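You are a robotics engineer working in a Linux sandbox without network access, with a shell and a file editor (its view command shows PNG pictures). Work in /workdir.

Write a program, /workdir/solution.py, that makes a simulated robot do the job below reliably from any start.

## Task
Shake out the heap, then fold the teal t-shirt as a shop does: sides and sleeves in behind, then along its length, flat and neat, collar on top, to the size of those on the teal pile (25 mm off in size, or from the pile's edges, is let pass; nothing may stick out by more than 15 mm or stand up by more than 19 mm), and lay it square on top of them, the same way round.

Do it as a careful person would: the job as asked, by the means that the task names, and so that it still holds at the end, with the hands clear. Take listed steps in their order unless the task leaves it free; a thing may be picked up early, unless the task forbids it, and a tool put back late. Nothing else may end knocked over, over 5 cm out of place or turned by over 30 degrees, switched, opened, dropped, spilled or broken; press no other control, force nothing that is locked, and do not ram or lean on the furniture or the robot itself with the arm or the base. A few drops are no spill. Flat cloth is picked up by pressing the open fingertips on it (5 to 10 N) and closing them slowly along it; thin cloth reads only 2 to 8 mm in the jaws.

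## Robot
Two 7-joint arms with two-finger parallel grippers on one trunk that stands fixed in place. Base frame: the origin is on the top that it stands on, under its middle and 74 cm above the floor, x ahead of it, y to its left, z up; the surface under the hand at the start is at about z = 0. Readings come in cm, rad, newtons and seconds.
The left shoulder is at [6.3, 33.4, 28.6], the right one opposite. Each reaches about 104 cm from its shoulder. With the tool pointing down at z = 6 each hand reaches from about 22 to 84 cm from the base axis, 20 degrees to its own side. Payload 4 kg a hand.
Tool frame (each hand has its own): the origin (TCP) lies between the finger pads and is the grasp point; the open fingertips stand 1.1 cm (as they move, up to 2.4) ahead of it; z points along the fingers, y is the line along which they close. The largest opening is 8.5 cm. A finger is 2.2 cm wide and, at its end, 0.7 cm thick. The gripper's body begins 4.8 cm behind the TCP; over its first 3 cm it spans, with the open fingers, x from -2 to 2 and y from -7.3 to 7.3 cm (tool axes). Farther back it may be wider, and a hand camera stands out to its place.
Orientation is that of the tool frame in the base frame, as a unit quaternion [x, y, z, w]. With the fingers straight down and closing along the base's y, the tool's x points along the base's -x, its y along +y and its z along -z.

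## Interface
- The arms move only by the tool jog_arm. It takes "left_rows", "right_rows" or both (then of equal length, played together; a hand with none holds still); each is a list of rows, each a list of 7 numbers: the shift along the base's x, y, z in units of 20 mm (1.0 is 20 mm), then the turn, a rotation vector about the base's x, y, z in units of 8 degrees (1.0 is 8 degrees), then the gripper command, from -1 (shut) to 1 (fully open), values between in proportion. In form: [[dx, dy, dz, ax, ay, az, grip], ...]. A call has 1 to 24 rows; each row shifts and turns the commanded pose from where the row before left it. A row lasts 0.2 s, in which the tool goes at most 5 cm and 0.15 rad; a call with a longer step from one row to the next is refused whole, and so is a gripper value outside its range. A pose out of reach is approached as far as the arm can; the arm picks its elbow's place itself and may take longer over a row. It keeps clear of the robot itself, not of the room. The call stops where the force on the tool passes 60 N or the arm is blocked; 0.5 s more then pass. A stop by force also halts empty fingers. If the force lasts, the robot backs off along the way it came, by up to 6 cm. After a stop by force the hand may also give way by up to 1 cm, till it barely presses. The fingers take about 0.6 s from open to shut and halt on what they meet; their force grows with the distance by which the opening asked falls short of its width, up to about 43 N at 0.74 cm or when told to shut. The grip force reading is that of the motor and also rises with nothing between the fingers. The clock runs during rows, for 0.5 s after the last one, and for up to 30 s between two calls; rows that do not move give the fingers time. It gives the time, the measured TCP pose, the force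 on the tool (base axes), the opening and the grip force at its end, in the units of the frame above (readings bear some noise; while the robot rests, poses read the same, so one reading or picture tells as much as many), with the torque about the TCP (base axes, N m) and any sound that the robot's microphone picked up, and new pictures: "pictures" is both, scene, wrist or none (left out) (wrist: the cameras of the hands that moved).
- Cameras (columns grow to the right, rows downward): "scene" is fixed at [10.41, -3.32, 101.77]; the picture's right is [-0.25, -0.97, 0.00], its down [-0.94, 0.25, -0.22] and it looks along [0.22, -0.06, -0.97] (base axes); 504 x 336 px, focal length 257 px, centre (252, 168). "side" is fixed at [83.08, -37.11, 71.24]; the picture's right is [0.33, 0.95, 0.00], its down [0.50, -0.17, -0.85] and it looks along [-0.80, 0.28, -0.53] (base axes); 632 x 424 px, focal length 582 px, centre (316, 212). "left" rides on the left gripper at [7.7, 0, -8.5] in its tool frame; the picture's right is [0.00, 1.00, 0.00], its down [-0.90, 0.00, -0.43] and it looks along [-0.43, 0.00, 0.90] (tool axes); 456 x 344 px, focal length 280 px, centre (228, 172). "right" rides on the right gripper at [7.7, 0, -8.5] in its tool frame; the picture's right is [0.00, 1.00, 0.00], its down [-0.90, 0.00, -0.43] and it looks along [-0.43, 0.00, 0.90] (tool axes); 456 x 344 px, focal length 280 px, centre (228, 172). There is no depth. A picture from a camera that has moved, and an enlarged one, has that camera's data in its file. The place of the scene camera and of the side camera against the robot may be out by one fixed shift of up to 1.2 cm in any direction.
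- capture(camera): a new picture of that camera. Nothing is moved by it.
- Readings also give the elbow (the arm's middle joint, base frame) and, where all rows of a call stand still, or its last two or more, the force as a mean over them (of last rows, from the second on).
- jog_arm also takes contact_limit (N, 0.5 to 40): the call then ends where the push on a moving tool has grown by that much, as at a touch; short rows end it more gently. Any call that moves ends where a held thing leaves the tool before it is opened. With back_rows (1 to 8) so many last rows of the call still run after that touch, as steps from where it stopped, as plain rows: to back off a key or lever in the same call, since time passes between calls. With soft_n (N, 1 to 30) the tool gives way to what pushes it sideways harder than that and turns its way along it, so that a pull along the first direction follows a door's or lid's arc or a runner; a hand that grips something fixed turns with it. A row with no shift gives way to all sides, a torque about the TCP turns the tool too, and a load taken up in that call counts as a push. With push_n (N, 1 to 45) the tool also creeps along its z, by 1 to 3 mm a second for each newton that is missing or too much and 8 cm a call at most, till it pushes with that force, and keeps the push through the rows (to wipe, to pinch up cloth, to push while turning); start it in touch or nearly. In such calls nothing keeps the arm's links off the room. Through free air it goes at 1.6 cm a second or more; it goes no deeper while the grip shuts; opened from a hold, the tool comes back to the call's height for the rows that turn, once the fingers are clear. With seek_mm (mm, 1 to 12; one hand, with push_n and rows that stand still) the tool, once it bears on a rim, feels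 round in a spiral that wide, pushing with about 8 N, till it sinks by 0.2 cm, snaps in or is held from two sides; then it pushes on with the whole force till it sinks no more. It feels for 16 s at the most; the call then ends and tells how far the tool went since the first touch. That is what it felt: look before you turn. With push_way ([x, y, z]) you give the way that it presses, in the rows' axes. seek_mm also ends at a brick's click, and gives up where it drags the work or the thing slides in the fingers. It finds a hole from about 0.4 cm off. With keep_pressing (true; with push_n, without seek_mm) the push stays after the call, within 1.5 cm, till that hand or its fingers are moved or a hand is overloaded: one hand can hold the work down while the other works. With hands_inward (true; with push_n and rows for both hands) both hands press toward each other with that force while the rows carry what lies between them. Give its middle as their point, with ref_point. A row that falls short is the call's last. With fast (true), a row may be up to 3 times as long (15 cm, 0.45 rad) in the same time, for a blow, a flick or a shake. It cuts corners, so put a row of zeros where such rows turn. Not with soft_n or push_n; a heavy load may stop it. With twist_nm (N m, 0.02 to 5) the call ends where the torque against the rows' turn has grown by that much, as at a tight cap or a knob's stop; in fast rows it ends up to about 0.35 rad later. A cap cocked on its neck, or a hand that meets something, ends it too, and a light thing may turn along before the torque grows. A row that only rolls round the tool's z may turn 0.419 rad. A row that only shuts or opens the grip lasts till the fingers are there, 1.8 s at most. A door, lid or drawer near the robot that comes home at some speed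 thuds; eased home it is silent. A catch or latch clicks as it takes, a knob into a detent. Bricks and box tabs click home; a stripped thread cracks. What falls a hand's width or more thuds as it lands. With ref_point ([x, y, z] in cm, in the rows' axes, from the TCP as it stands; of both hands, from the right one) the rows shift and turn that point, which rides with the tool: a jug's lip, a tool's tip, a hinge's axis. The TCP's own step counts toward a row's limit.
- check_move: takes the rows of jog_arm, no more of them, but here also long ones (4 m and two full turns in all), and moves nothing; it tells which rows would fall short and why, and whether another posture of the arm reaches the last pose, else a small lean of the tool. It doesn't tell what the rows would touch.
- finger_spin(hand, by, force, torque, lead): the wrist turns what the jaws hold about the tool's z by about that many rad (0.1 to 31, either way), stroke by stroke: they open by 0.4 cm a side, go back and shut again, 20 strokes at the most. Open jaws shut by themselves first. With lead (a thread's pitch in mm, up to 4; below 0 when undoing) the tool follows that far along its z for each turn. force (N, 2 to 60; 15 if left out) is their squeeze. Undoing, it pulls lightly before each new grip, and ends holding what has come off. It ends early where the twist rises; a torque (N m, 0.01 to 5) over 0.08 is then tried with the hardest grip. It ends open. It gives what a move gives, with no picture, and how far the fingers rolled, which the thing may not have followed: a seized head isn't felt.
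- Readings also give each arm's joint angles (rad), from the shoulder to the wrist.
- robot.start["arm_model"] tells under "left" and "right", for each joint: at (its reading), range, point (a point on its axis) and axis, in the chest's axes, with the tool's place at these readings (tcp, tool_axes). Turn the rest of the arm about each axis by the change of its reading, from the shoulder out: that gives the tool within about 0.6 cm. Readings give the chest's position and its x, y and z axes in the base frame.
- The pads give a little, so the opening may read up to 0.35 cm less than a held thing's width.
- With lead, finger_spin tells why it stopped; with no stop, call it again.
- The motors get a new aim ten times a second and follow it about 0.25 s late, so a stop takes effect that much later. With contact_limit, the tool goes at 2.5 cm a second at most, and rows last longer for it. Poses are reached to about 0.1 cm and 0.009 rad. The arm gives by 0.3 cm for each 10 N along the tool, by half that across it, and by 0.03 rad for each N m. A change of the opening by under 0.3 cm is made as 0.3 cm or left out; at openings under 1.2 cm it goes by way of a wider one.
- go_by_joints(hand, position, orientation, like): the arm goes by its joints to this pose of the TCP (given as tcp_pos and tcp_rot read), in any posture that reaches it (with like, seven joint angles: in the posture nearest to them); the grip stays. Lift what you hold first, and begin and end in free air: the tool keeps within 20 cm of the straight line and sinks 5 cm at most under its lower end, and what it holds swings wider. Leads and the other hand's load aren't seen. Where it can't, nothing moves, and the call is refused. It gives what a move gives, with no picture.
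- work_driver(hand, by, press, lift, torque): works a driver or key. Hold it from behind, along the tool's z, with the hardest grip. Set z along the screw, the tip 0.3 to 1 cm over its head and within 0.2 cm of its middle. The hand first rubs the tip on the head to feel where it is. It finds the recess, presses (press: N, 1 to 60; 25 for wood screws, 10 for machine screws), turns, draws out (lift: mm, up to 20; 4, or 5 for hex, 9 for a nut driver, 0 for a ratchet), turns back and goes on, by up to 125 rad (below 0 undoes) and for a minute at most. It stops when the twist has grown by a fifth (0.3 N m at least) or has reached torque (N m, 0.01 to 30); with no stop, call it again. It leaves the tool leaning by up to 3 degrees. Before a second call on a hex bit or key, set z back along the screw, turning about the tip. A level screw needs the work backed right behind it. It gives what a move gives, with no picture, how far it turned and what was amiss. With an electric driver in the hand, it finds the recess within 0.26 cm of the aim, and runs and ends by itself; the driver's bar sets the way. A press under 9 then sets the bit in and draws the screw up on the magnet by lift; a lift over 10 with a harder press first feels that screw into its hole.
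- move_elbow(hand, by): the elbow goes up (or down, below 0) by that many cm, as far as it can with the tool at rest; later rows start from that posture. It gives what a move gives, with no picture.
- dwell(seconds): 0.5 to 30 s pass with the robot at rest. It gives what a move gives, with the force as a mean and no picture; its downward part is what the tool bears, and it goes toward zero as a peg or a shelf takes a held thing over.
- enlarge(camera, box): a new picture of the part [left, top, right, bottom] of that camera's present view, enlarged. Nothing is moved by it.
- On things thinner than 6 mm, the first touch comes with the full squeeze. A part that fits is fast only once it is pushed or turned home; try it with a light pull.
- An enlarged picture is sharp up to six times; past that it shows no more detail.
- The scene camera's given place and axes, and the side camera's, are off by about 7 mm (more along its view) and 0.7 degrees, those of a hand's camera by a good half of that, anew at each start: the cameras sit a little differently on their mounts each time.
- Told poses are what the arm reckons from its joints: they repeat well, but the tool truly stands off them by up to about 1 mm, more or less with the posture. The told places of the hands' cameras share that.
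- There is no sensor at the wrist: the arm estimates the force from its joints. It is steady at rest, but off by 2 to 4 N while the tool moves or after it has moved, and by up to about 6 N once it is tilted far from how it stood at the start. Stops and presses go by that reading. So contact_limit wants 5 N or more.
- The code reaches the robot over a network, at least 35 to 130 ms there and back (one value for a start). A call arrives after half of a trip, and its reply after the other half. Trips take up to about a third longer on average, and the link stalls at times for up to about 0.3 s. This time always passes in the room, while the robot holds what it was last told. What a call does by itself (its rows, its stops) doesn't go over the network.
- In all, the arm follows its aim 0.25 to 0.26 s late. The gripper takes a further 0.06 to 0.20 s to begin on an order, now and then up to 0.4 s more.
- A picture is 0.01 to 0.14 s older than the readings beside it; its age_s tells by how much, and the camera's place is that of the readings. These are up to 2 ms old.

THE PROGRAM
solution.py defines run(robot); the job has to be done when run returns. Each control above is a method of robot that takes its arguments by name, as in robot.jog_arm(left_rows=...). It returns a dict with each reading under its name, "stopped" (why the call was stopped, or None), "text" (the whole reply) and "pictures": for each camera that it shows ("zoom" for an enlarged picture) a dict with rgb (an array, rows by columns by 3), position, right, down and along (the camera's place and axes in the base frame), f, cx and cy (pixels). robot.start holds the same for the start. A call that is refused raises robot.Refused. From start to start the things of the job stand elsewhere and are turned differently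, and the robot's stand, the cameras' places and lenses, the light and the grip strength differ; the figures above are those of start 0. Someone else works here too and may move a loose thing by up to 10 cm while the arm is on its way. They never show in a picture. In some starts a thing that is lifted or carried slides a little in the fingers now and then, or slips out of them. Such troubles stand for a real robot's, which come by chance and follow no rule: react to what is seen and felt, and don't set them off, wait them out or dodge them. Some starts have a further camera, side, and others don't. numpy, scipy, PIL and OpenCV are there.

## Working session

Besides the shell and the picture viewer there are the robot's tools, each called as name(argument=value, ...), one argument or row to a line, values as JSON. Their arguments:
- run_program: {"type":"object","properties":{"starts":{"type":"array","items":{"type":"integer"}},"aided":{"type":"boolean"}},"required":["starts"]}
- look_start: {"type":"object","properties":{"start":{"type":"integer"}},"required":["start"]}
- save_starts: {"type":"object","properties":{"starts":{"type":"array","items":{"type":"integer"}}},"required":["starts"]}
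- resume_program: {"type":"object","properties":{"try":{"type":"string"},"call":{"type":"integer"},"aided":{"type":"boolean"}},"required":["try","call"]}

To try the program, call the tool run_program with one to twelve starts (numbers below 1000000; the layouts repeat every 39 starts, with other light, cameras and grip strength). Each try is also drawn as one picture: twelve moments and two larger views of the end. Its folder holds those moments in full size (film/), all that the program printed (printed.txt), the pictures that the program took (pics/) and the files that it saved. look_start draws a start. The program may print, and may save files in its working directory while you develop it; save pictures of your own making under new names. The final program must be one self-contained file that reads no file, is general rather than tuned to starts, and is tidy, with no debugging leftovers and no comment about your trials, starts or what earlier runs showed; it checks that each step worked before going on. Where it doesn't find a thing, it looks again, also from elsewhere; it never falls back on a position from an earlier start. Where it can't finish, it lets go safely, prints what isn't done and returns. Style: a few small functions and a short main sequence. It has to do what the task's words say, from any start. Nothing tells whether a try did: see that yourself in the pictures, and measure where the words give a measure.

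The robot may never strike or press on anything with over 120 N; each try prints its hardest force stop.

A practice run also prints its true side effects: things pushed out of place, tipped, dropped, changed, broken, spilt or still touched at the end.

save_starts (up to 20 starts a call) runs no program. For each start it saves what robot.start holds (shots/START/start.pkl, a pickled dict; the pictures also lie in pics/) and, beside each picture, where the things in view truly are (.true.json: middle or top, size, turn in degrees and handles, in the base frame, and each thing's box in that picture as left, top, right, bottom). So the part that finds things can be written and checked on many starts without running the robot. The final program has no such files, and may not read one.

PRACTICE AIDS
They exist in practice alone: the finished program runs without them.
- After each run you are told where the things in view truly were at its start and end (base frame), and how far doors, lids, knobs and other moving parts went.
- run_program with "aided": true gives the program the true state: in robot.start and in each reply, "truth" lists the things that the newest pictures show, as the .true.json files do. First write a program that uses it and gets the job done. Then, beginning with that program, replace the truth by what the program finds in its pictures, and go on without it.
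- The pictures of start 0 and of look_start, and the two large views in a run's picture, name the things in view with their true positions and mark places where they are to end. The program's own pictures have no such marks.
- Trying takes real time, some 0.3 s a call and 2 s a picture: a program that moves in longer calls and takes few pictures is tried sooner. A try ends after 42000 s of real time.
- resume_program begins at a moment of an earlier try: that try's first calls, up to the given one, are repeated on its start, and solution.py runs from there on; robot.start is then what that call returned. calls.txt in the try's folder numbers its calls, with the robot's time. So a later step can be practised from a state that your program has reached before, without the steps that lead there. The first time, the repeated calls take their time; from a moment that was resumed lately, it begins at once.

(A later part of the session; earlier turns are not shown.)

```bash
cd /workdir && cat tools/rp.py tools/nth.py tools/fake.py; cat runs/020_start97/printed.txt | head -40
```

```text
import sys,glob,os,re,json; sys.path.insert(0,os.path.dirname(__file__))
from common import *
def pics(run,sid):
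    d=f'/workdir/runs/{int(run):03d}_start{sid}'
    files=sorted(f for f in glob.glob(d+'/pics/*.png') if not os.path.basename(f).startswith('000'))
    files.sort(key=lambda f:int(os.path.basename(f).split('_')[0]))
    lines=[l for l in open(d+'/log.txt') if ' PIC ' in l]
    out=[]
    for f,l in zip(files,lines):
        m=re.match(r'(\d+) PIC (\S+) ?(.*)',l.strip()); t=None
        if m.group(3):
            mm=re.match(r'(\[\[.*?\]\]) neck (\[.*?\]) open (\S+) top (\S+) box (\[\[.*\]\])',m.group(3))
            if mm: t=dict(own_corners=json.loads(mm.group(1)),neck=json.loads(mm.group(2)),open=float(mm.group(3)),top=float(mm.group(4)),box=json.loads(mm.group(5)))
        out.append((m.group(2),f,t))
    return out
def sids(run): return sorted(int(f.split('start')[-1]) for f in glob.glob(f'/workdir/runs/{int(run):03d}_start*'))
if __name__=='__main__':
    # rp.py out ncol scale mode run sids(,|all) tagregex
    out,n,sc,mode,run,ss,pat=sys.argv[1],int(sys.argv[2]),float(sys.argv[3]),sys.argv[4],sys.argv[5],sys.argv[6],sys.argv[7]
    ims=[]
    for sid in (sids(run) if ss=='all' else ss.split(',')):
        for tag,f,t in pics(run,sid):
            if not re.search(pat,tag): continue
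            c=load(f); pts=(t['own_corners']+[t['neck']]) if t else []
            if mode=='ortho':
                res=0.25/sc; im=ortho(c,0,85,-75,35,res); uv=[((35-p[1])/res,(85-p[0])/res) for p in pts]; im=grid(im,85,35,res)
            else:
                k=sc*456/c['rgb'].shape[1]
                im=np.ascontiguousarray(cv2.resize(c['rgb'],None,fx=k,fy=k,interpolation=cv2.INTER_AREA if k<1 else cv2.INTER_CUBIC)); uv=[project(c,p)*k for p in pts]
            for i,p in enumerate(uv):
                if np.abs(p).max()<3000: cv2.circle(im,(int(p[0]),int(p[1])),2,[(255,0,0),(255,128,0),(255,0,255),(80,80,255),(255,255,255)][i],-1)
            cv2.putText(im,f"{sid} {tag} top={t['top'] if t else ''}",(3,14),0,0.45,(255,255,0),1)
            ims.append(im)
    save(out,tile(ims,n))
# nth.py out ncol scale run sids tagregex index [crop l,t,r,b]
import sys,os,re; sys.path.insert(0,os.path.dirname(__file__))
from rp import *
out,n,sc,run,ss,pat,idx=sys.argv[1],int(sys.argv[2]),float(sys.argv[3]),sys.argv[4],sys.argv[5],sys.argv[6],int(sys.argv[7])
crop=list(map(float,sys.argv[8].split(','))) if len(sys.argv)>8 else (0,0,1,1)
ims=[]
for sid in (sids(run) if ss=='all' else ss.split(',')):
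    L=[p for p in pics(run,sid) if re.search(pat,p[0])]
    if not L or idx>=len(L): continue
    tag,f,t=L[idx]; c=load(f); k=sc*456/c['rgb'].shape[1]
    im=np.ascontiguousarray(cv2.resize(c['rgb'],None,fx=k,fy=k,interpolation=cv2.INTER_AREA if k<1 else cv2.INTER_CUBIC))
    for i,p in enumerate(project(c,p)*k for p in ((t['own_corners']+[t['neck']]) if t else [])):
        if np.abs(p).max()<3000: cv2.circle(im,(int(p[0]),int(p[1])),2,[(255,0,0),(255,128,0),(255,0,255),(80,80,255),(255,255,255)][i],-1)
    h,w=im.shape[:2]; im=np.ascontiguousarray(im[int(crop[1]*h):int(crop[3]*h),int(crop[0]*w):int(crop[2]*w)])
    cv2.putText(im,f"{sid} {tag[-22:]} top={t['top'] if t else ''}",(3,14),0,0.45,(255,255,0),1); ims.append(im)
save(out,tile(ims,n))
"""kinematic dry run with schematic pictures: checks that code runs, poses have margin and arms keep apart"""
import sys,pickle,numpy as np,os,json,glob,cv2
sys.path.insert(0,'/workdir/tools'); from common import project
from scipy.spatial.transform import Rotation as Rot
os.makedirs('/tmp/dry',exist_ok=True)
src=open('/workdir/solution.py').read()
LIM = np.array([3.05, 2.19, 3.05, 2.53, 3.05, 2.04, 3.05])
def layout(sid):
    T={'p':dict(centre={8:[50,37],25:[42.4,35]}.get(sid),yaw=88)}
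    for f in glob.glob(f'/workdir/shots/{sid}/pics/*.true.json'):
        for t in json.load(open(f))['things']:
            if t['name']=='teal t-shirt': T['s']=t
            elif t['name'].startswith('folded') and t['centre'][2]>2: T['p']=t
    return T
def balls(h,p,R):
    q=G['posture'](h,p,R); s=G['SIDE'][h]; M=R.as_matrix(); p=np.array(p); S=np.array([6,33*s,28.57]); az=-s*q[0]
    E=S+42.08*np.array([np.sin(q[1])*np.cos(az),np.sin(q[1])*np.sin(az),np.cos(q[1])]); W=p-30.95*M[:,2]
    o=[(a+(b-a)*t,r) for a,b,r in ((S*[1,1,0],S,4.6),(S,E,5.5),(E,W,4.8),(W,p-8*M[:,2],4.6)) for t in np.linspace(0,1,10)]
    o+=[(p+M@[7.7,0,-9.5],3),(p,1.5),(p+M@[0,4.5,-6],2.5),(p+M@[0,-4.5,-6],2.5)]
    return np.array([x[0] for x in o]),np.array([x[1] for x in o])
def stack():
    fr,st=sys._getframe(1),[]
    while fr: st.append(fr.f_code.co_name); fr=fr.f_back
    return st
TOP=[(2,-9.7),(0,-7.7),(1.7,-4.5),(2.2,0),(1.7,4.5),(0,7.7),(2,9.7)]
HALF=[(6.8,20.8),(17.3,36),(29.8,29.6),(28.4,24.3),(67.5,22.7)]
MIR=lambda l:[(u,-v) for u,v in l[::-1]]
STAGES=('lay_diagonal','draw_over_edge','fold_second_side','fold_length','lay_on_pile')
class R:
    dry=1
    class Refused(Exception): pass
    def __init__(s,sid):
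        s.start=pickle.load(open(f'/workdir/shots/{sid}/start.pkl','rb')); s.s=dict(s.start); s.t=0; s.bad={}; T=layout(sid)
        s.p=np.array(T['p']['centre'][:2]); s.yaw=T['p']['yaw']-90; s.far=57+5*np.ceil((s.p[0]-37.5)/5)
        s.heap=np.array(T['s']['centre'][:2]); s.tip=np.array(T['s']['own_corners'][2][:2]); s.rel={}; s.stage='heap'; s.drags=0; s.O=None
    def out(s): s.s=dict(s.s,t=round(s.t,1),text='',stopped=None); return s.s
    def flag(s,k,v,info):
        st=[x for x in stack() if x not in('flag','chk','jog_arm','call','jog','move','go_by_joints')]; i=max(i for i,x in enumerate(st) if x in('do_job','test_job')); k=('/'.join(st[:i][::-1][:3]),k)
        if k not in s.bad or v<s.bad[k][0]: s.bad[k]=(round(float(v),2),info)
    def chk(s):
        B={}
        for h in ('left','right'):
            p,R=s.s[h+'_tcp_pos'],Rot.from_quat(s.s[h+'_tcp_rot']); q=G['posture'](h,p,R); m=min((LIM-abs(q)).min(),q[3]-0.3); s.s[h+'_joint angles']=q.tolist()
            if s.t>7 and not m>0.03: s.flag('lim '+h,m if m==m else -9,(np.round(p).tolist(),np.round(q,1).tolist()))
            if s.t>7 and q[1]<-0.25 and s.s[h+'_width']==0.4 and 'overview' not in stack(): s.flag('q2 '+h,q[1],np.round(p).tolist())
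            B[h]=balls(h,p,R); c,r=B[h]; g=(np.hypot(c[:,0],c[:,1])-r-np.where(c[:,2]<8,7,3)).min()
            if s.t>7 and g<3: s.flag('pole '+h,g,np.round(p).tolist())
            g=(np.linalg.norm(c[30:,None]-c[:10],axis=2)-r[30:,None]-r[:10]).min()
            if g<3: s.flag('base '+h,g,np.round(p).tolist())
            g=(c[30:41,2]-r[30:41]).min()
            if g<1: s.flag('table '+h,g,np.round(p).tolist())
        g=(np.linalg.norm(B['left'][0][:,None]-B['right'][0],axis=2)-B['left'][1][:,None]-B['right'][1]); ij=np.unravel_index(g.argmin(),g.shape); g=g.min()
        if g<3 and s.t>7: s.flag('arms',g,[np.round(s.s[h+'_tcp_pos']).tolist() for h in B]+[int(i) for i in ij])
    def go_by_joints(s,hand,position,orientation,like=None):
        s.s=dict(s.s); s.s[hand+'_tcp_pos']=position; s.s[hand+'_tcp_rot']=orientation; s.t+=4; s.chk(); return s.out()
    def jog_arm(s,**k):
        s.s=dict(s.s); n=max(len(k.get(h+'_rows') or []) for h in ('left','right')); assert 0<n<=24
        if 'contact_limit' in k: n=n*5//9
        for i in range(n):
            for h in ('left','right'):
                rows=k.get(h+'_rows')
                if not rows: continue
                r=np.array(rows[i]); f=3 if k.get('fast') else 1
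                assert np.linalg.norm(r[:3])*2<=5*f and np.radians(np.linalg.norm(r[3:6])*8)<=0.15*f and -1<=r[6]<=1,r
                s.s[h+'_tcp_pos']=(np.array(s.s[h+'_tcp_pos'])+2*r[:3]).round(3).tolist()
                s.s[h+'_tcp_rot']=(Rot.from_rotvec(np.radians(8*r[3:6]))*Rot.from_quat(s.s[h+'_tcp_rot'])).as_quat().tolist()
                if s.s[h+'_width']<=0.4 and r[6]>-0.9 and 'set_grip' in stack():
                    st=stack(); p=np.array(s.s[h+'_tcp_pos'][:2])
                    if 'put_down' in st and 'release' in st: s.stage='heap'; s.heap=p+[12,-12]; s.tip=p; s.drags=0
                    for name in STAGES:
                        if name in st: s.stage=name; s.rel[h]=p; s.drags+=(name=='draw_over_edge' and h=='right'); break
                if 'catch_lowest' in stack(): s.drags=0; s.stage='heap'
                s.s[h+'_width']=max(0.4,(r[6]+1)*4.25); s.s[h+'_grasp_force']=30
            s.chk()
        s.t+=0.5+0.2*n; return s.out()
    def capture(s,camera):
        if camera not in('left','right'): return dict(s.out(),pictures={camera:None})
        R_=Rot.from_quat(s.s[camera+'_tcp_rot']); p=np.array(s.s[camera+'_tcp_pos'])
        c=dict(position=p+R_.apply([7.7,0,-8.5]),right=R_.apply([0,1,0]),down=R_.apply([-0.9023,0,-0.4311]),along=R_.apply([-0.4311,0,0.9023]),f=280,cx=228,cy=172)
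        im=np.full((344,456,3),(70,55,30),np.uint8); way=G['way']; TEAL=(40,125,130); YEL=(220,190,70)
        def poly(P,col):
            P=np.array(P,float); P=np.concatenate([a+(b-a)*np.linspace(0,1,20)[:,None] for a,b in zip(P,np.roll(P,-1,0))]); P=P[(P-c['position'])@c['along']>2]
            if len(P)>2: cv2.fillPoly(im,[np.int32(np.clip(project(c,P),-4000,4000)*8-4)],col,shift=3)
        def shirt(O,h,out,z,up=0):
            f=lambda l:[np.minimum(np.r_[O[:2],z]+u*way(h)+v*way(h+90),[s.far+1,99,99]) for u,v in l]
            poly(f(out),TEAL)
            if up: poly(f([(24,-8),(28.5,-8),(28.5,8),(24,8)]),YEL)
        poly([(-10,s.p[1]-97,0),(s.far,s.p[1]-97,0),(s.far,s.p[1]+25,0),(-10,s.p[1]+25,0)],(190,190,180))
        shirt(s.p-18.6*way(s.yaw)[:2],s.yaw,TOP+[(4,14.3),(37.2,14.3),(37.2,-14.3),(4,-14.3)],3.9,1)
        L=np.array(s.s['right_tcp_pos']); st=stack(); rect=lambda l:TOP+[(4,13.5),(l,13.6-l*0.028),(l,-13.6+l*0.028),(4,-13.5)]
        if 'catch_lowest' in st: L=np.array(s.s[('right' if camera=='left' else 'left')+'_tcp_pos']); poly([L,L+[9,0,-40],L+[6,0,-62],L+[4,3,-71],L+[-8,0,-55],L+[-7,0,-30]],TEAL)
        elif s.stage=='heap':
            a=G['bearing'](s.tip-s.heap); poly([np.r_[s.tip,0]]+[np.r_[s.heap,0]+11*way(a+t) for t in range(30,340,20)],TEAL)
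        elif s.stage=='lay_diagonal': shirt(s.rel['right']+[19,9],137,TOP+HALF+MIR(HALF),0.3)
        elif s.stage=='draw_over_edge' and s.drags<3: shirt(s.rel['right']+[19,-8.8],91,TOP+[(6.8,21),(67.5,22.7)]+MIR(HALF),0.3,s.drags==2)
        elif s.stage=='draw_over_edge': s.O=s.rel['right']+[13,-6]; shirt(s.O,90,TOP+[(4,13.5),(67.5,11.8)]+MIR(HALF),0.3)
        elif s.stage=='fold_second_side' and 'overview' in st: shirt(s.O,90,rect(67.5),0.3)
        elif s.stage=='fold_second_side': s.O=L[:2]+[-15.5,-20.5]; shirt(s.O,82,rect(36),0.3)
        elif s.stage=='fold_length': shirt(s.O,82,rect(36.5),1.3)
        else: shirt(s.p-18.3*way(s.yaw)[:2],s.yaw,rect(36.5),6,1)
        return dict(s.out(),pictures={camera:dict(c,rgb=im)})
    def dwell(s,seconds): s.t+=seconds; return s.out()
def patch(G,r):
    old=G['Relief'].__init__
    def init(s,pics,pile):
        C=G['CELL']; way=G['way']
        s.u,s.v=np.meshgrid(np.arange(-24,24,C),np.arange(-20,20,C),indexing='ij')
        s.xyz=pile.middle+s.u[...,None]*way(pile.heading)+s.v[...,None]*way(pile.heading+90)
        s.cloth=(abs(s.u)<18.3)&(abs(s.v)<14.2); s.yellow=(abs(s.u-8)<2.2)&(abs(s.v)<8); s.z=np.where(s.cloth,3.9,0.)
        if r.stage=='lay_on_pile':
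            s.z+=2*s.cloth
            for u,v in ((-16,-12),(-16,12),(-15,0),(-10.5,-12.5),(-10.5,12.5),(-10.5,0),(10.5,12.5),(10.5,-12.5),(17,12.5),(17,-12.5),(17,0)): s.z+=0.8*(np.hypot(s.u-u,s.v-v)<0.5)
    G['Relief'].__init__=init
    if os.environ.get('PLAN'): G['DEFAULT'].update(eval(os.environ['PLAN']))
os.chdir('/tmp/dry')
for sid in map(int,sys.argv[1:]):
    open('log.txt','w'); G={}; exec(src,G); r=R(sid); patch(G,r); G['run'](r); print('start',sid,'time',round(r.t),r.stage)
    for k,v in r.bad.items(): print('   ',k,v)
trouble: the fingers do not get hold of the cloth
trouble: the fingers do not get hold of the cloth
trouble: the lowest tip was not caught
trouble: the lowest tip was not caught
Not done: the lowest tip was not caught
```

```bash
cd /workdir && grep -n "" runs/020_start90/log.txt | sed -n 40,80p | cut -c1-260; ls runs/020_start90/pics | head -40; ls runs/020_start90/film
```

```text
40:35 take_shoulder/bare_shoulder/lay_diagonal/catch_lowest/move t=86.3 real=759 | [42.91, 9.96, 25.24] F[-0.8, 1.1, 0.7] w8.52/0.2 q[-0.3, 0.9, -0.2] | [45.02, -8.16, 98.53] F[-2.0, -3.1, -0.5] w0.48/26.2 q[0.2, -0.0, -0.3] 
41:36 PIC take_shoulder-bare_shoulder_left [[41.2, -7.8, 23.4], [47.7, -5.2, 45.0], [46.5, -7.9, 101.1], [54.8, -7.5, 34.0]] neck [43.6, -12.2, 68.4] open 0.07 top 101.7 box [[41.4, -13.9, 75.9], [55.2, -10.3, 39.9], [52.5, 4.2, 39.5], [40.0, -2.6, 29.0]]
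42:## tip first=[43.6, -7.0, 23.4] tip=[42.0, -8.9, 23.2] length=75.47
43:37 take_shoulder/bare_shoulder/lay_diagonal/catch_lowest/move t=89.4 real=800 | [42.01, -9.41, 25.15] F[0.1, 0.1, 2.6] w8.52/0.1 q[0.1, 0.9, -0.4] | [45.01, -8.16, 98.53] F[-2.0, -3.5, -0.8] w0.48/26.2 q[0.2, -0.0, -0.3] 
44:38 take_shoulder/bare_shoulder/lay_diagonal/catch_lowest/set_grip t=95.0 real=880 | [42.03, -9.4, 25.2] F[0.2, 0.4, 2.8] w0.33/10.8 q[0.1, 0.9, -0.4] | [45.01, -8.17, 98.53] F[-2.0, -3.5, -0.8] w0.48/26.8 q[0.2, -0.0, -0.3] 
45:39 take_shoulder/bare_shoulder/lay_diagonal/catch_lowest/squeeze t=96.2 real=899 | [42.03, -9.4, 25.2] F[0.1, 0.1, 2.8] w0.27/26.6 q[0.1, 0.9, -0.4] | [45.01, -8.17, 98.53] F[-2.0, -3.6, -0.8] w0.48/26.8 q[0.2, -0.0, -0.3] 
46:40 take_shoulder/bare_shoulder/lay_diagonal/move t=100.3 real=976 | [52.75, 6.67, 53.95] F[1.1, 0.5, -2.0] w0.27/27.0 q[0.5, 0.4, -0.1] | [52.66, -61.28, 54.15] F[-3.8, 0.0, -0.1] w0.48/26.4 q[-0.4, 0.5, 0.4] 
47:41 take_shoulder/bare_shoulder/lay_diagonal/shake t=102.2 real=1014 | [52.73, 6.65, 53.91] F[1.4, -1.4, 0.0] w0.27/26.8 q[0.5, 0.4, -0.1] | [52.68, -61.28, 54.01] F[-2.2, -1.9, 0.2] w0.48/27.1 q[-0.4, 0.5, 0.3] 
48:42 take_shoulder/bare_shoulder/lay_diagonal/move t=105.6 real=1077 | [22.63, 6.79, 13.02] F[3.2, 0.1, 0.2] w0.27/26.8 q[0.8, 0.3, -0.2] | [22.67, -61.21, 13.04] F[0.2, -0.7, 0.7] w0.48/26.6 q[-0.8, 0.3, 0.4] 
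49:43 take_shoulder/bare_shoulder/lay_diagonal/set_grip t=106.8 real=1098 | [22.66, 6.78, 13.05] F[3.3, 0.0, 0.2] w0.27/27.0 q[0.8, 0.3, -0.2] | [22.65, -61.24, 13.0] F[0.8, -3.2, -0.2] w5.07/0.0 q[-0.8, 0.3, 0.4] 
50:44 take_shoulder/bare_shoulder/lay_diagonal/move t=108.6 real=1122 | [22.66, 6.78, 13.05] F[3.4, 0.3, 0.2] w0.27/27.0 q[0.8, 0.3, -0.2] | [28.72, -57.26, 30.01] F[-0.8, -1.5, 0.8] w8.49/0.0 q[-0.5, 0.1, 0.4] 
51:45 take_shoulder/bare_shoulder/lay_diagonal/look/move t=110.6 real=1150 | [22.67, 6.78, 13.05] F[3.5, 0.3, 0.2] w0.27/26.6 q[0.8, 0.3, -0.2] | [45.28, -35.24, 43.4] F[-2.5, -1.7, -1.5] w8.49/0.0 q[-0.1, -0.0, -0.0] 
52:46 PIC take_shoulder-bare_shoulder_right [[23.2, 8.3, 14.7], [42.5, -19.8, 0.6], [22.6, -66.0, 1.6], [49.5, -12.9, 0.1]] neck [37.2, -47.9, 0.2] open 0.44 top 18.4 box [[24.6, -65.3, 2.5], [50.3, -10.3, 0.3], [23.2, 8.3, 14.7], [19.7, -63.4, 0.6]]
53:## diagonal neck=[37.5, -48.6, 0.0] heading=136.12 score=0.83 yellow=7.11 off=[-16.5, 6.2, 0.0]
54:47 take_shoulder/take/move t=113.3 real=1191 | [22.67, 6.78, 13.06] F[3.4, 0.1, 0.2] w0.27/26.9 q[0.8, 0.3, -0.2] | [47.34, -28.93, 15.16] F[-0.1, -1.2, 0.8] w8.49/0.0 q[0.1, 0.4, -0.0] 
55:48 take_shoulder/take/pinch/move t=114.3 real=1206 | [22.66, 6.78, 13.06] F[3.4, 0.3, 0.2] w0.27/26.5 q[0.8, 0.3, -0.2] | [47.33, -28.91, 8.89] F[-0.8, -1.4, 0.0] w5.01/0.1 q[0.1, 0.6, -0.0] 
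56:49 take_shoulder/take/pinch/move t=115.6 real=1225 | [22.66, 6.78, 13.06] F[3.6, 0.1, 0.1] w0.27/26.7 q[0.8, 0.3, -0.2] | [47.3, -28.95, 2.89] F[-1.0, -1.2, 1.3] w5.01/0.1 q[0.1, 0.7, -0.0] 
57:50 take_shoulder/take/pinch t=123.2 real=1356 | [22.66, 6.78, 13.06] F[3.4, 0.1, 0.1] w0.27/27.4 q[0.8, 0.3, -0.2] | [47.33, -28.92, 2.65] F[-0.1, -2.1, 6.2] w0.57/2.8 q[0.1, 0.7, -0.0] 
58:51 take_shoulder/take/pinch/squeeze t=125.3 real=1391 | [22.66, 6.78, 13.05] F[3.4, 0.2, 0.2] w0.27/27.2 q[0.8, 0.3, -0.2] | [47.31, -28.96, 2.7] F[1.4, -0.7, 0.0] w0.27/26.8 q[0.1, 0.7, -0.0] 
59:## took widths=[27.0, 27.0] forces=[27.2, 26.8]
60:52 take_shoulder/move t=128.9 real=1447 | [44.01, 6.67, 60.48] F[1.4, -1.6, -0.6] w0.24/26.7 q[0.5, 0.3, -0.1] | [44.01, -47.29, 58.56] F[-1.7, -1.0, -0.3] w0.27/26.7 q[-0.2, 0.1, 0.2] 
61:53 take_shoulder/stretch t=131.6 real=1479 | [44.07, 6.49, 60.35] F[1.3, -3.6, -1.9] w0.24/27.0 q[0.6, 0.3, -0.1] | [44.02, -51.64, 58.57] F[-1.0, 1.8, 0.6] w0.27/27.5 q[-0.3, 0.2, 0.3] STOP stopped in row 6 (right hand): the force on the tool changed by as
62:54 draw_over_edge/move t=132.5 real=1489 | [45.97, 6.79, 59.59] F[-1.6, -2.7, 0.3] w0.24/26.5 q[0.5, 0.3, -0.1] | [46.07, -50.61, 58.04] F[-1.7, 1.8, 1.8] w0.27/26.5 q[-0.2, 0.2, 0.3] 
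63:55 draw_over_edge/shake t=134.4 real=1514 | [45.97, 6.77, 59.57] F[0.6, -3.7, -0.4] w0.24/27.4 q[0.5, 0.3, -0.1] | [46.05, -50.69, 57.94] F[-3.4, 2.3, 0.0] w0.27/26.9 q[-0.2, 0.2, 0.3] 
64:56 draw_over_edge/move t=140.7 real=1608 | [29.24, 6.82, 12.77] F[-1.6, -1.5, 0.3] w0.24/26.5 q[0.8, 0.4, -0.1] | [29.24, -50.61, 11.36] F[0.3, 0.2, -0.1] w0.27/27.1 q[-0.5, 0.4, 0.3] 
65:57 draw_over_edge/move t=143.3 real=1655 | [15.04, 6.79, 4.99] F[1.2, -1.1, 0.6] w0.24/26.9 q[1.2, 0.5, -0.0] | [14.97, -50.61, 3.51] F[2.0, 2.0, 0.8] w0.27/27.0 q[-1.0, 0.6, 0.2] 
66:58 draw_over_edge/release/set_grip t=144.5 real=1677 | [15.04, 6.8, 4.98] F[1.1, -0.7, 0.8] w3.57/0.1 q[1.2, 0.5, -0.0] | [15.01, -50.68, 3.51] F[0.4, -2.3, -0.3] w3.48/0.0 q[-1.0, 0.6, 0.2] 
67:59 draw_over_edge/release/move t=146.8 real=1723 | [21.44, 6.79, 21.04] F[3.4, -1.3, -0.7] w3.57/0.0 q[1.0, 0.1, -0.0] | [21.41, -50.71, 19.53] F[0.0, -1.0, -0.9] w3.48/0.1 q[-0.7, -0.0, 0.2] 
68:60 draw_over_edge/overview/move t=150.8 real=1799 | [42.02, 36.7, 37.91] F[1.0, 0.8, 0.4] w8.52/0.1 q[0.1, 0.1, 0.2] | [43.95, -25.19, 37.91] F[-1.4, -2.5, -1.7] w0.0/21.5 q[-0.1, 0.2, -0.3] 
69:61 draw_over_edge/overview/look/move t=153.4 real=1839 | [42.02, 36.7, 37.91] F[0.6, 0.9, 0.5] w8.52/0.1 q[0.1, 0.1, 0.2] | [35.44, -25.32, 62.11] F[-0.9, -2.5, -0.5] w0.0/21.3 q[-0.1, -0.1, -0.3] 
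70:62 PIC draw_over_edge-overview_right [[42.0, 34.4, 39.7], [43.2, 16.3, 3.1], [52.4, -14.7, 0.3], [28.2, 16.0, 4.6]] neck [20.5, 2.3, 0.2] open 0.41 top 43.3 box [[22.8, -5.4, 0.2], [54.7, -13.8, 0.2], [44.2, 37.6, 31.8], [13.5, 20.9, 1.3]]
71:63 draw_over_edge/overview/go t=156.2 real=1881 | [42.02, 36.7, 37.9] F[0.6, 0.8, 0.5] w8.52/0.1 q[0.1, 0.1, 0.2] | [46.04, -39.96, 36.04] F[0.8, 0.1, -0.4] w0.0/21.8 q[-0.2, 0.2, -0.0] 
72:## flat area=974.16 yellow=0.0
73:## collar neck=[32.0, -9.7, 0.0] heading=60.14 score=0.6 yellow=0.0
74:## line side=[48.8, 3.5, 0.0] shoulder=[52.6, -14.3, 0.0] hem=[43.3, 14.3, 0.0] length=30.09 area=974.16
75:TROUBLE the shirt does not lie flat
76:64 PIC trouble_scene [[42.0, 34.4, 39.7], [43.2, 16.3, 3.1], [52.4, -14.7, 0.3], [28.2, 16.0, 4.6]] neck [20.5, 2.3, 0.2] open 0.41 top 43.2 box [[22.8, -5.4, 0.2], [54.7, -13.8, 0.2], [44.2, 37.6, 31.8], [13.5, 20.9, 1.3]]
77:65 PIC trouble_side [[42.0, 34.4, 39.7], [43.2, 16.3, 3.1], [52.4, -14.7, 0.3], [28.2, 16.0, 4.6]] neck [20.5, 2.3, 0.2] open 0.41 top 43.2 box [[22.8, -5.4, 0.2], [54.7, -13.8, 0.2], [44.2, 37.6, 31.8], [13.5, 20.9, 1.3]]
78:66 take_again/put_down/set_grip t=157.3 real=1898 | [42.02, 36.7, 37.91] F[0.6, 0.9, 0.7] w8.52/0.0 q[0.1, 0.1, 0.2] | [46.04, -39.96, 36.03] F[0.8, 0.2, -0.4] w0.0/22.1 q[-0.2, 0.2, -0.0] 
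79:67 take_again/put_down/move t=158.2 real=1911 | [42.03, 36.7, 37.87] F[0.8, 0.7, 1.0] w8.52/0.0 q[0.1, 0.1, 0.2] | [46.05, -39.96, 36.03] F[0.8, 0.2, -0.4] w0.0/21.3 q[-0.2, 0.2, -0.0] 
80:68 take_again/put_down/park/go t=161.6 real=1980 | [32.09, 72.04, 33.94] F[1.8, -1.2, 0.4] w8.52/0.0 q[-1.0, 0.4, 0.0] | [46.05, -39.96, 36.03] F[0.8, 0.2, -0.4] w0.0/21.4 q[-0.2, 0.2, -0.0] 
000_left.json
000_left.png
000_right.json
000_right.png
000_scene.json
000_scene.png
000_side.json
000_side.png
006_left.json
006_left.png
008_left.json
008_left.png
015_left.json
015_left.png
017_left.json
017_left.png
020_left.json
020_left.png
025_right.json
025_right.png
029_right.json
029_right.png
046_left.json
046_left.png
049_left.json
049_left.png
062_right.json
062_right.png
083_right.json
083_right.png
085_scene.json
085_scene.png
086_side.json
086_side.png
095_left.json
095_left.png
097_left.json
097_left.png
114_scene.json
114_scene.png
00_0s.png
01_30s.png
02_47s.png
03_74s.png
04_100s.png
05_132s.png
06_156s.png
07_205s.png
08_245s.png
09_296s.png
10_339s.png
11_395s.png
```

View /workdir/runs/020_start90/film.png

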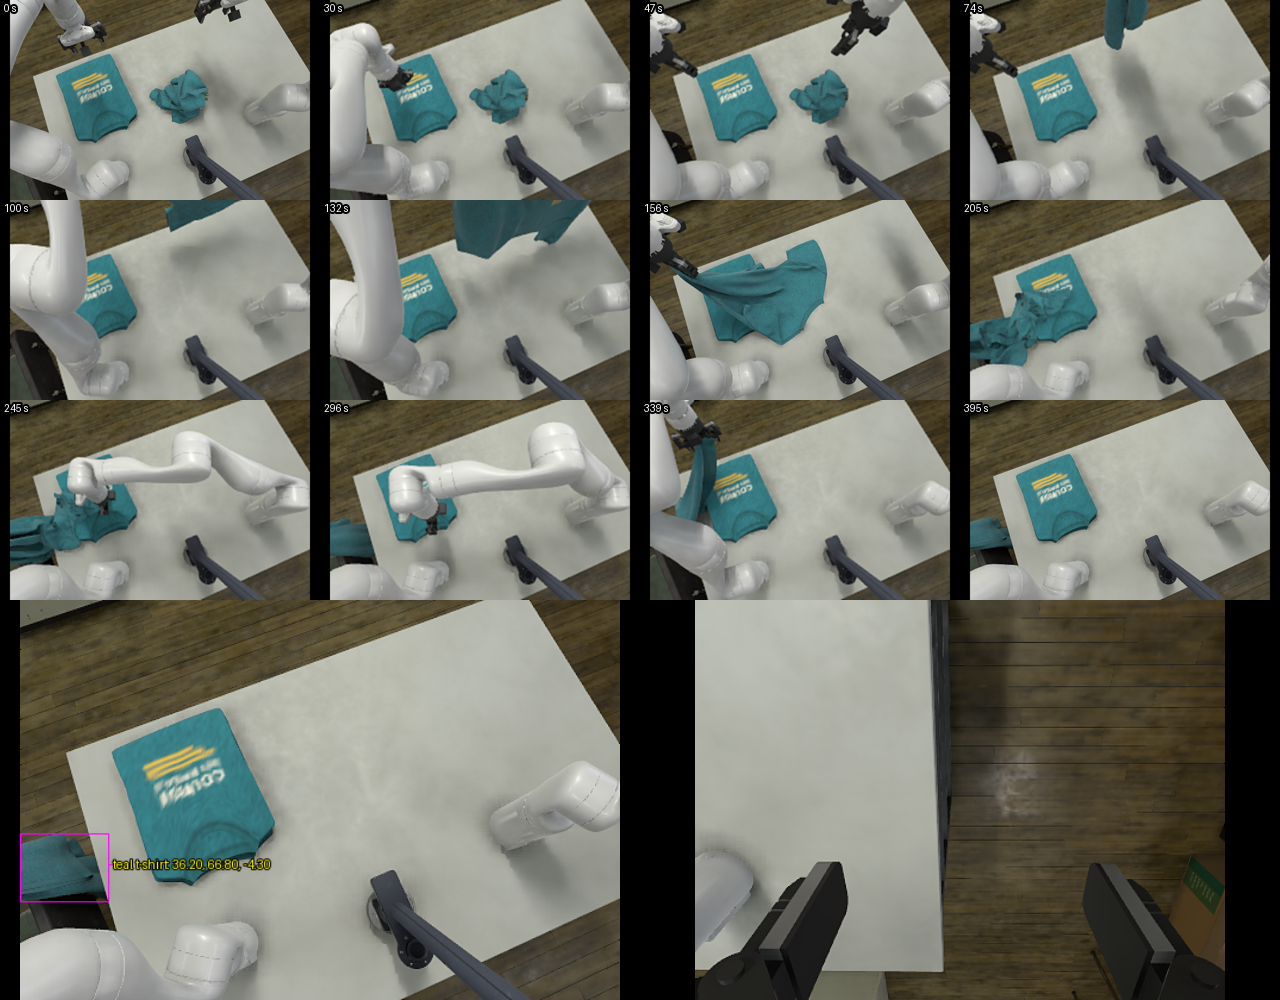

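```bash
cd /workdir && python tools/nth.py a.png 4 0.9 20 all check_packet 0 0.15,0,0.85,1 && python tools/nth.py b.png 4 0.9 20 all fold_second_side-overview 0 0.1,0.2,0.9,0.9
```

```text
(no output)
```

View /workdir/view/a.png

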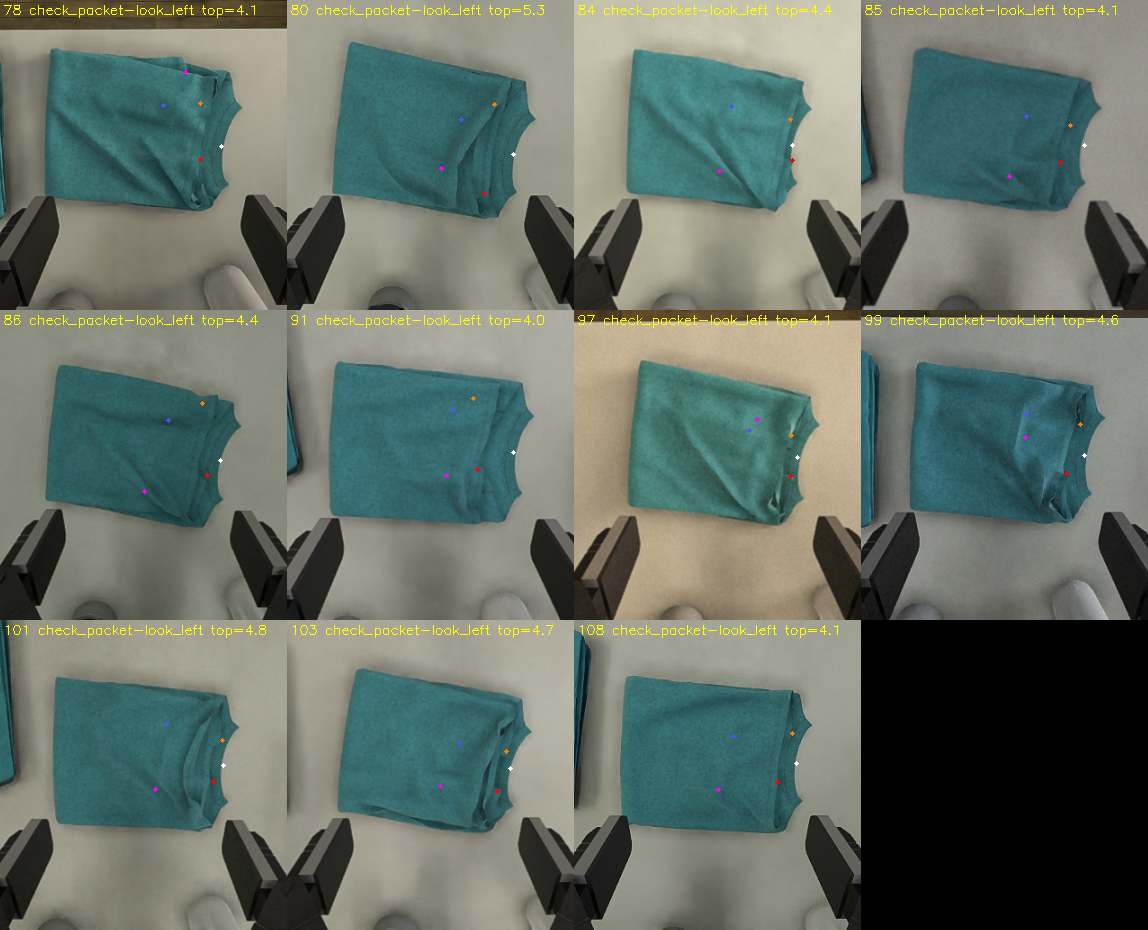

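View /workdir/view/b.png

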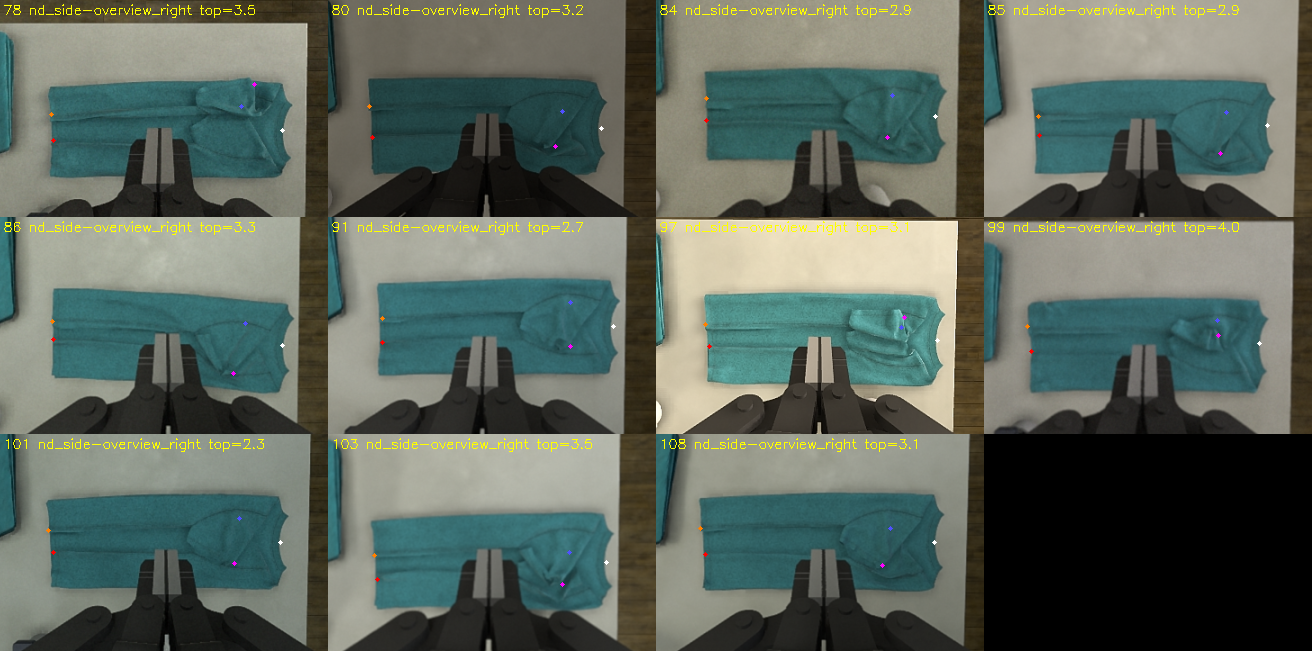

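```bash
cd /workdir && ls -la view/a.png view/b.png a.png b.png 2>&1; grep -n "def save" -A4 tools/common.py
```

```text
-rw-r--r-- 1 agent agent 1258595 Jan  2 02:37 a.png
-rw-r--r-- 1 agent agent 1037736 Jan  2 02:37 b.png
-rw-r--r-- 1 agent agent 1680145 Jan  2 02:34 view/a.png
-rw-r--r-- 1 agent agent 1558288 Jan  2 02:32 view/b.png
30:def save(p,im): cv2.imwrite(p,np.ascontiguousarray(im[...,::-1]))
31-def load(p):
32-    c=json.load(open(p[:-4]+'.json')); c={k:(np.array(v) if isinstance(v,list) else v) for k,v in c.items()}
33-    c['rgb']=np.ascontiguousarray(cv2.imread(p)[...,::-1]); return c
```

```bash
cd /workdir && mv a.png b.png view/
```

```text
(no output)
```

View /workdir/view/b.png

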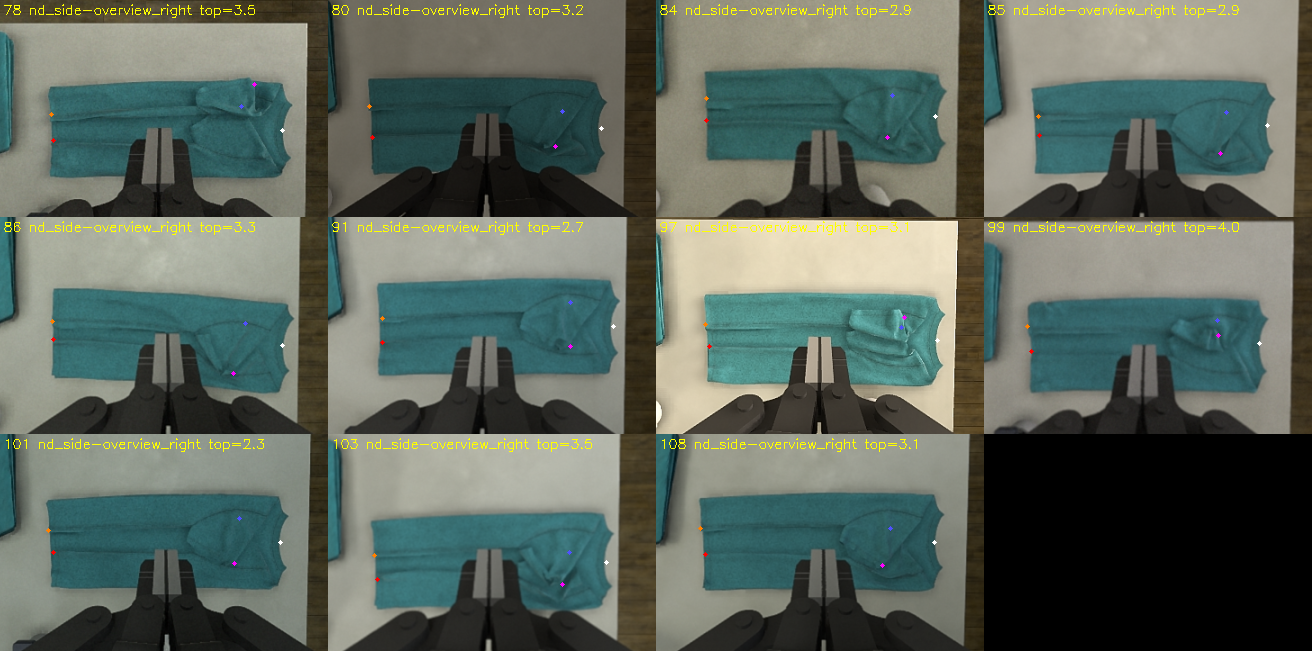

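```bash
cd /workdir && python tools/nth.py view/a.png 4 0.9 20 all ^draw_over_edge-overview 2 0.1,0,0.9,0.8; for s in 78 97 99 103 85; do echo == $s; grep -E "^## (far|half|line|pile )" runs/020_start$s/log.txt | head -5 | cut -c1-220; grep -E "fold_second_side/scoop" runs/020_start$s/log.txt | tail -2 | cut -c1-220; done
```

```text
== 78
## pile pile={middle=[37.5, 24.5, 0.0] heading=-0.0 length=35.4 width=28.5 top=3.71 hem_y=1.45 print=[8.7, 0.8, -3.5]}
## far far=57.9
## line side=[55.2, -5.0, 0.0] shoulder=[54.2, -57.3, 0.0] hem=[51.2, 1.4, 0.0] length=58.69 area=2663.01
## line side=[56.6, -7.1, 0.0] shoulder=[47.0, -62.2, 0.0] hem=[45.8, -1.4, 0.0] length=60.85 area=2659.68
## half near=[-13.6, -15.2] edges=[[12.6, 27.2], [66.9, 21.0]]
96 fold_second_side/scoop/take/pinch t=236.8 real=2471 | [46.62, -2.11, 2.74] F[2.2, 0.5, 4.2] w0.28/36.5 q[0.6, 0.9, -0.1] | [50.8, -56.65, 2.7] F[1.0, 0.5, 4.2] w0.36/12.8 q[-0.3, 0.9, 0.3] 
97 fold_second_side/scoop/take/pinch/squeeze t=238.4 real=2500 | [46.61, -2.11, 2.74] F[2.3, 0.5, 4.2] w0.28/37.0 q[0.6, 0.9, -0.1] | [50.76, -56.64, 2.75] F[-0.5, 0.2, 0.9] w0.28/42.9 q[-0.3, 0.9, 0.3] 
== 97
## pile pile={middle=[41.1, 39.9, 0.0] heading=2.79 length=34.85 width=27.85 top=3.8 hem_y=14.9 print=[8.6, 1.0, -2.8]}
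## far far=61.8
## line side=[59.9, 9.1, 0.0] shoulder=[55.4, -41.8, 0.0] hem=[57.3, 15.7, 0.0] length=57.46 area=2689.02
## line side=[60.2, 6.0, 0.0] shoulder=[49.3, -47.6, 0.0] hem=[49.1, 12.1, 0.0] length=59.71 area=2713.86
## half near=[-13.8, -14.9] edges=[[13.9, 28.8], [65.7, 21.0]]
93 fold_second_side/scoop/take/pinch/move t=233.3 real=2399 | [50.37, 11.55, 2.89] F[0.3, 0.2, 1.6] w4.64/0.0 q[0.4, 0.8, -0.0] | [56.79, -40.48, 2.8] F[-0.4, 0.9, 2.2] w4.64/0.5 q[-0.0, 0.9, 0.2] 
94 fold_second_side/scoop/take/pinch t=234.9 real=2428 | [48.1, 11.54, 2.71] F[0.9, 0.3, 2.4] w0.24/20.6 q[0.4, 0.8, -0.0] | [54.76, -40.49, 2.69] F[4.1, 0.1, 8.3] w0.32/23.8 q[-0.0, 0.9, 0.2] 
== 99
## pile pile={middle=[39.7, 19.9, 0.0] heading=-3.99 length=35.43 width=28.41 top=3.93 hem_y=-3.11 print=[8.6, 0.9, -3.3]}
## far far=63.0
## line side=[55.4, -12.8, 0.0] shoulder=[53.6, -64.0, 0.0] hem=[52.5, -6.2, 0.0] length=57.76 area=2701.98
## line side=[57.2, -13.0, 0.0] shoulder=[46.4, -66.5, 0.0] hem=[46.5, -7.1, 0.0] length=59.38 area=2753.64
## half near=[-13.9, -14.6] edges=[[16.0, 32.0], [65.9, 21.1]]
97 fold_second_side/scoop/take/pinch/move t=232.3 real=2617 | [48.41, -5.01, 2.87] F[-1.3, 0.2, 1.7] w4.63/0.0 q[0.5, 1.0, -0.3] | [58.07, -55.09, 2.89] F[-1.6, -0.8, 0.9] w4.63/0.1 q[-0.2, 1.0, 0.3] 
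98 fold_second_side/scoop/take/pinch t=233.8 real=2648 | [46.16, -4.91, 2.63] F[0.0, -0.9, 2.9] w0.24/40.2 q[0.5, 1.0, -0.3] | [55.92, -55.07, 2.69] F[1.3, 0.3, 6.1] w0.31/44.6 q[-0.2, 0.9, 0.3] 
== 103
## pile pile={middle=[43.3, 34.8, 0.0] heading=-0.0 length=34.5 width=27.6 top=3.87 hem_y=11.8 print=[8.5, 1.1, -2.9]}
## far far=67.5
## line side=[57.2, 2.3, 0.0] shoulder=[55.6, -49.2, 0.0] hem=[54.2, 8.8, 0.0] length=57.96 area=2774.7
## line side=[61.4, 1.7, 0.0] shoulder=[49.6, -52.2, 0.0] hem=[50.4, 8.2, 0.0] length=60.37 area=2909.52
## half near=[-13.5, -16.0] edges=[[18.4, 35.2], [66.5, 20.7]]
102 fold_second_side/scoop/take/pinch t=247.2 real=2896 | [48.04, 9.87, 2.6] F[2.9, 0.9, 4.8] w0.24/9.7 q[0.4, 0.8, -0.0] | [60.4, -38.82, 2.56] F[1.6, -0.6, 4.4] w0.28/7.2 q[0.0, 1.0, 0.2] 
103 fold_second_side/scoop/take/pinch/squeeze t=248.9 real=2925 | [48.01, 9.86, 2.63] F[1.4, 0.4, 0.1] w0.24/19.2 q[0.5, 0.8, -0.0] | [60.32, -38.85, 2.56] F[0.0, -0.9, 4.7] w0.24/20.0 q[0.0, 1.0, 0.2] 
== 85
## pile pile={middle=[44.9, 31.3, 0.0] heading=6.34 length=35.18 width=28.26 top=3.74 hem_y=8.34 print=[8.6, 0.6, -4.4]}
## far far=67.5
## line side=[57.2, -0.4, 0.0] shoulder=[55.1, -52.0, 0.0] hem=[54.3, 6.1, 0.0] length=58.1 area=2793.96
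## line side=[60.2, -1.9, 0.0] shoulder=[48.0, -55.8, 0.0] hem=[49.5, 4.3, 0.0] length=60.1 area=2870.01
## half near=[-13.9, -15.1] edges=[[18.0, 35.5], [66.3, 21.0]]
92 fold_second_side/scoop/take/pinch/move t=218.8 real=2274 | [49.17, 4.91, 2.78] F[-1.0, 2.2, -0.2] w4.58/0.1 q[0.9, 1.0, 0.6] | [62.56, -43.75, 2.91] F[-1.3, 0.4, 1.7] w4.65/0.0 q[-0.1, 1.0, 0.2] 
93 fold_second_side/scoop/take/pinch t=220.4 real=2302 | [47.07, 4.9, 2.63] F[0.7, 1.7, 2.5] w0.28/40.4 q[0.9, 0.9, 0.6] | [60.47, -43.75, 2.56] F[2.5, 0.7, 7.6] w0.32/37.0 q[-0.1, 1.0, 0.2] 
```

View /workdir/view/a.png

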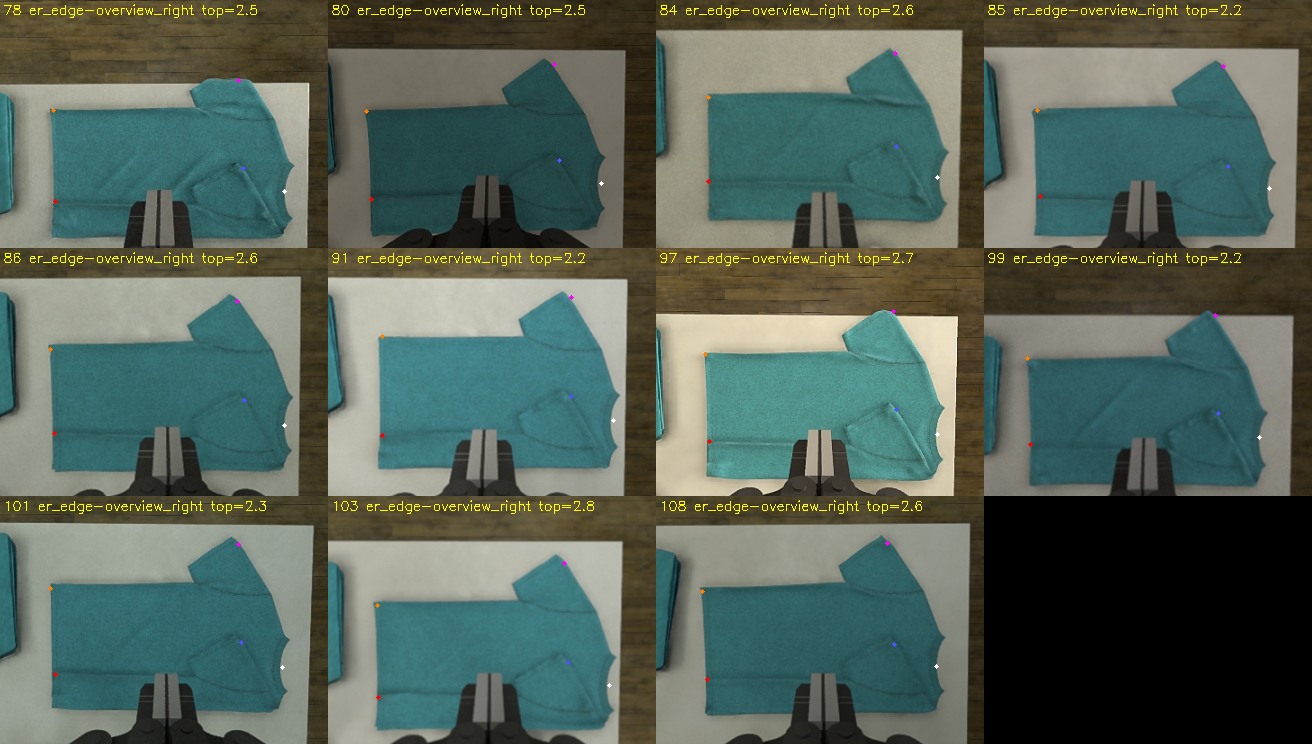

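```bash
cd /workdir && python tools/nth.py view/a.png 3 1.3 19 all check_packet 0 0.1,0,0.9,1 && python tools/nth.py view/b.png 3 1.3 19 all ^end 0 0.1,0,0.9,1
```

```text
(no output)
```

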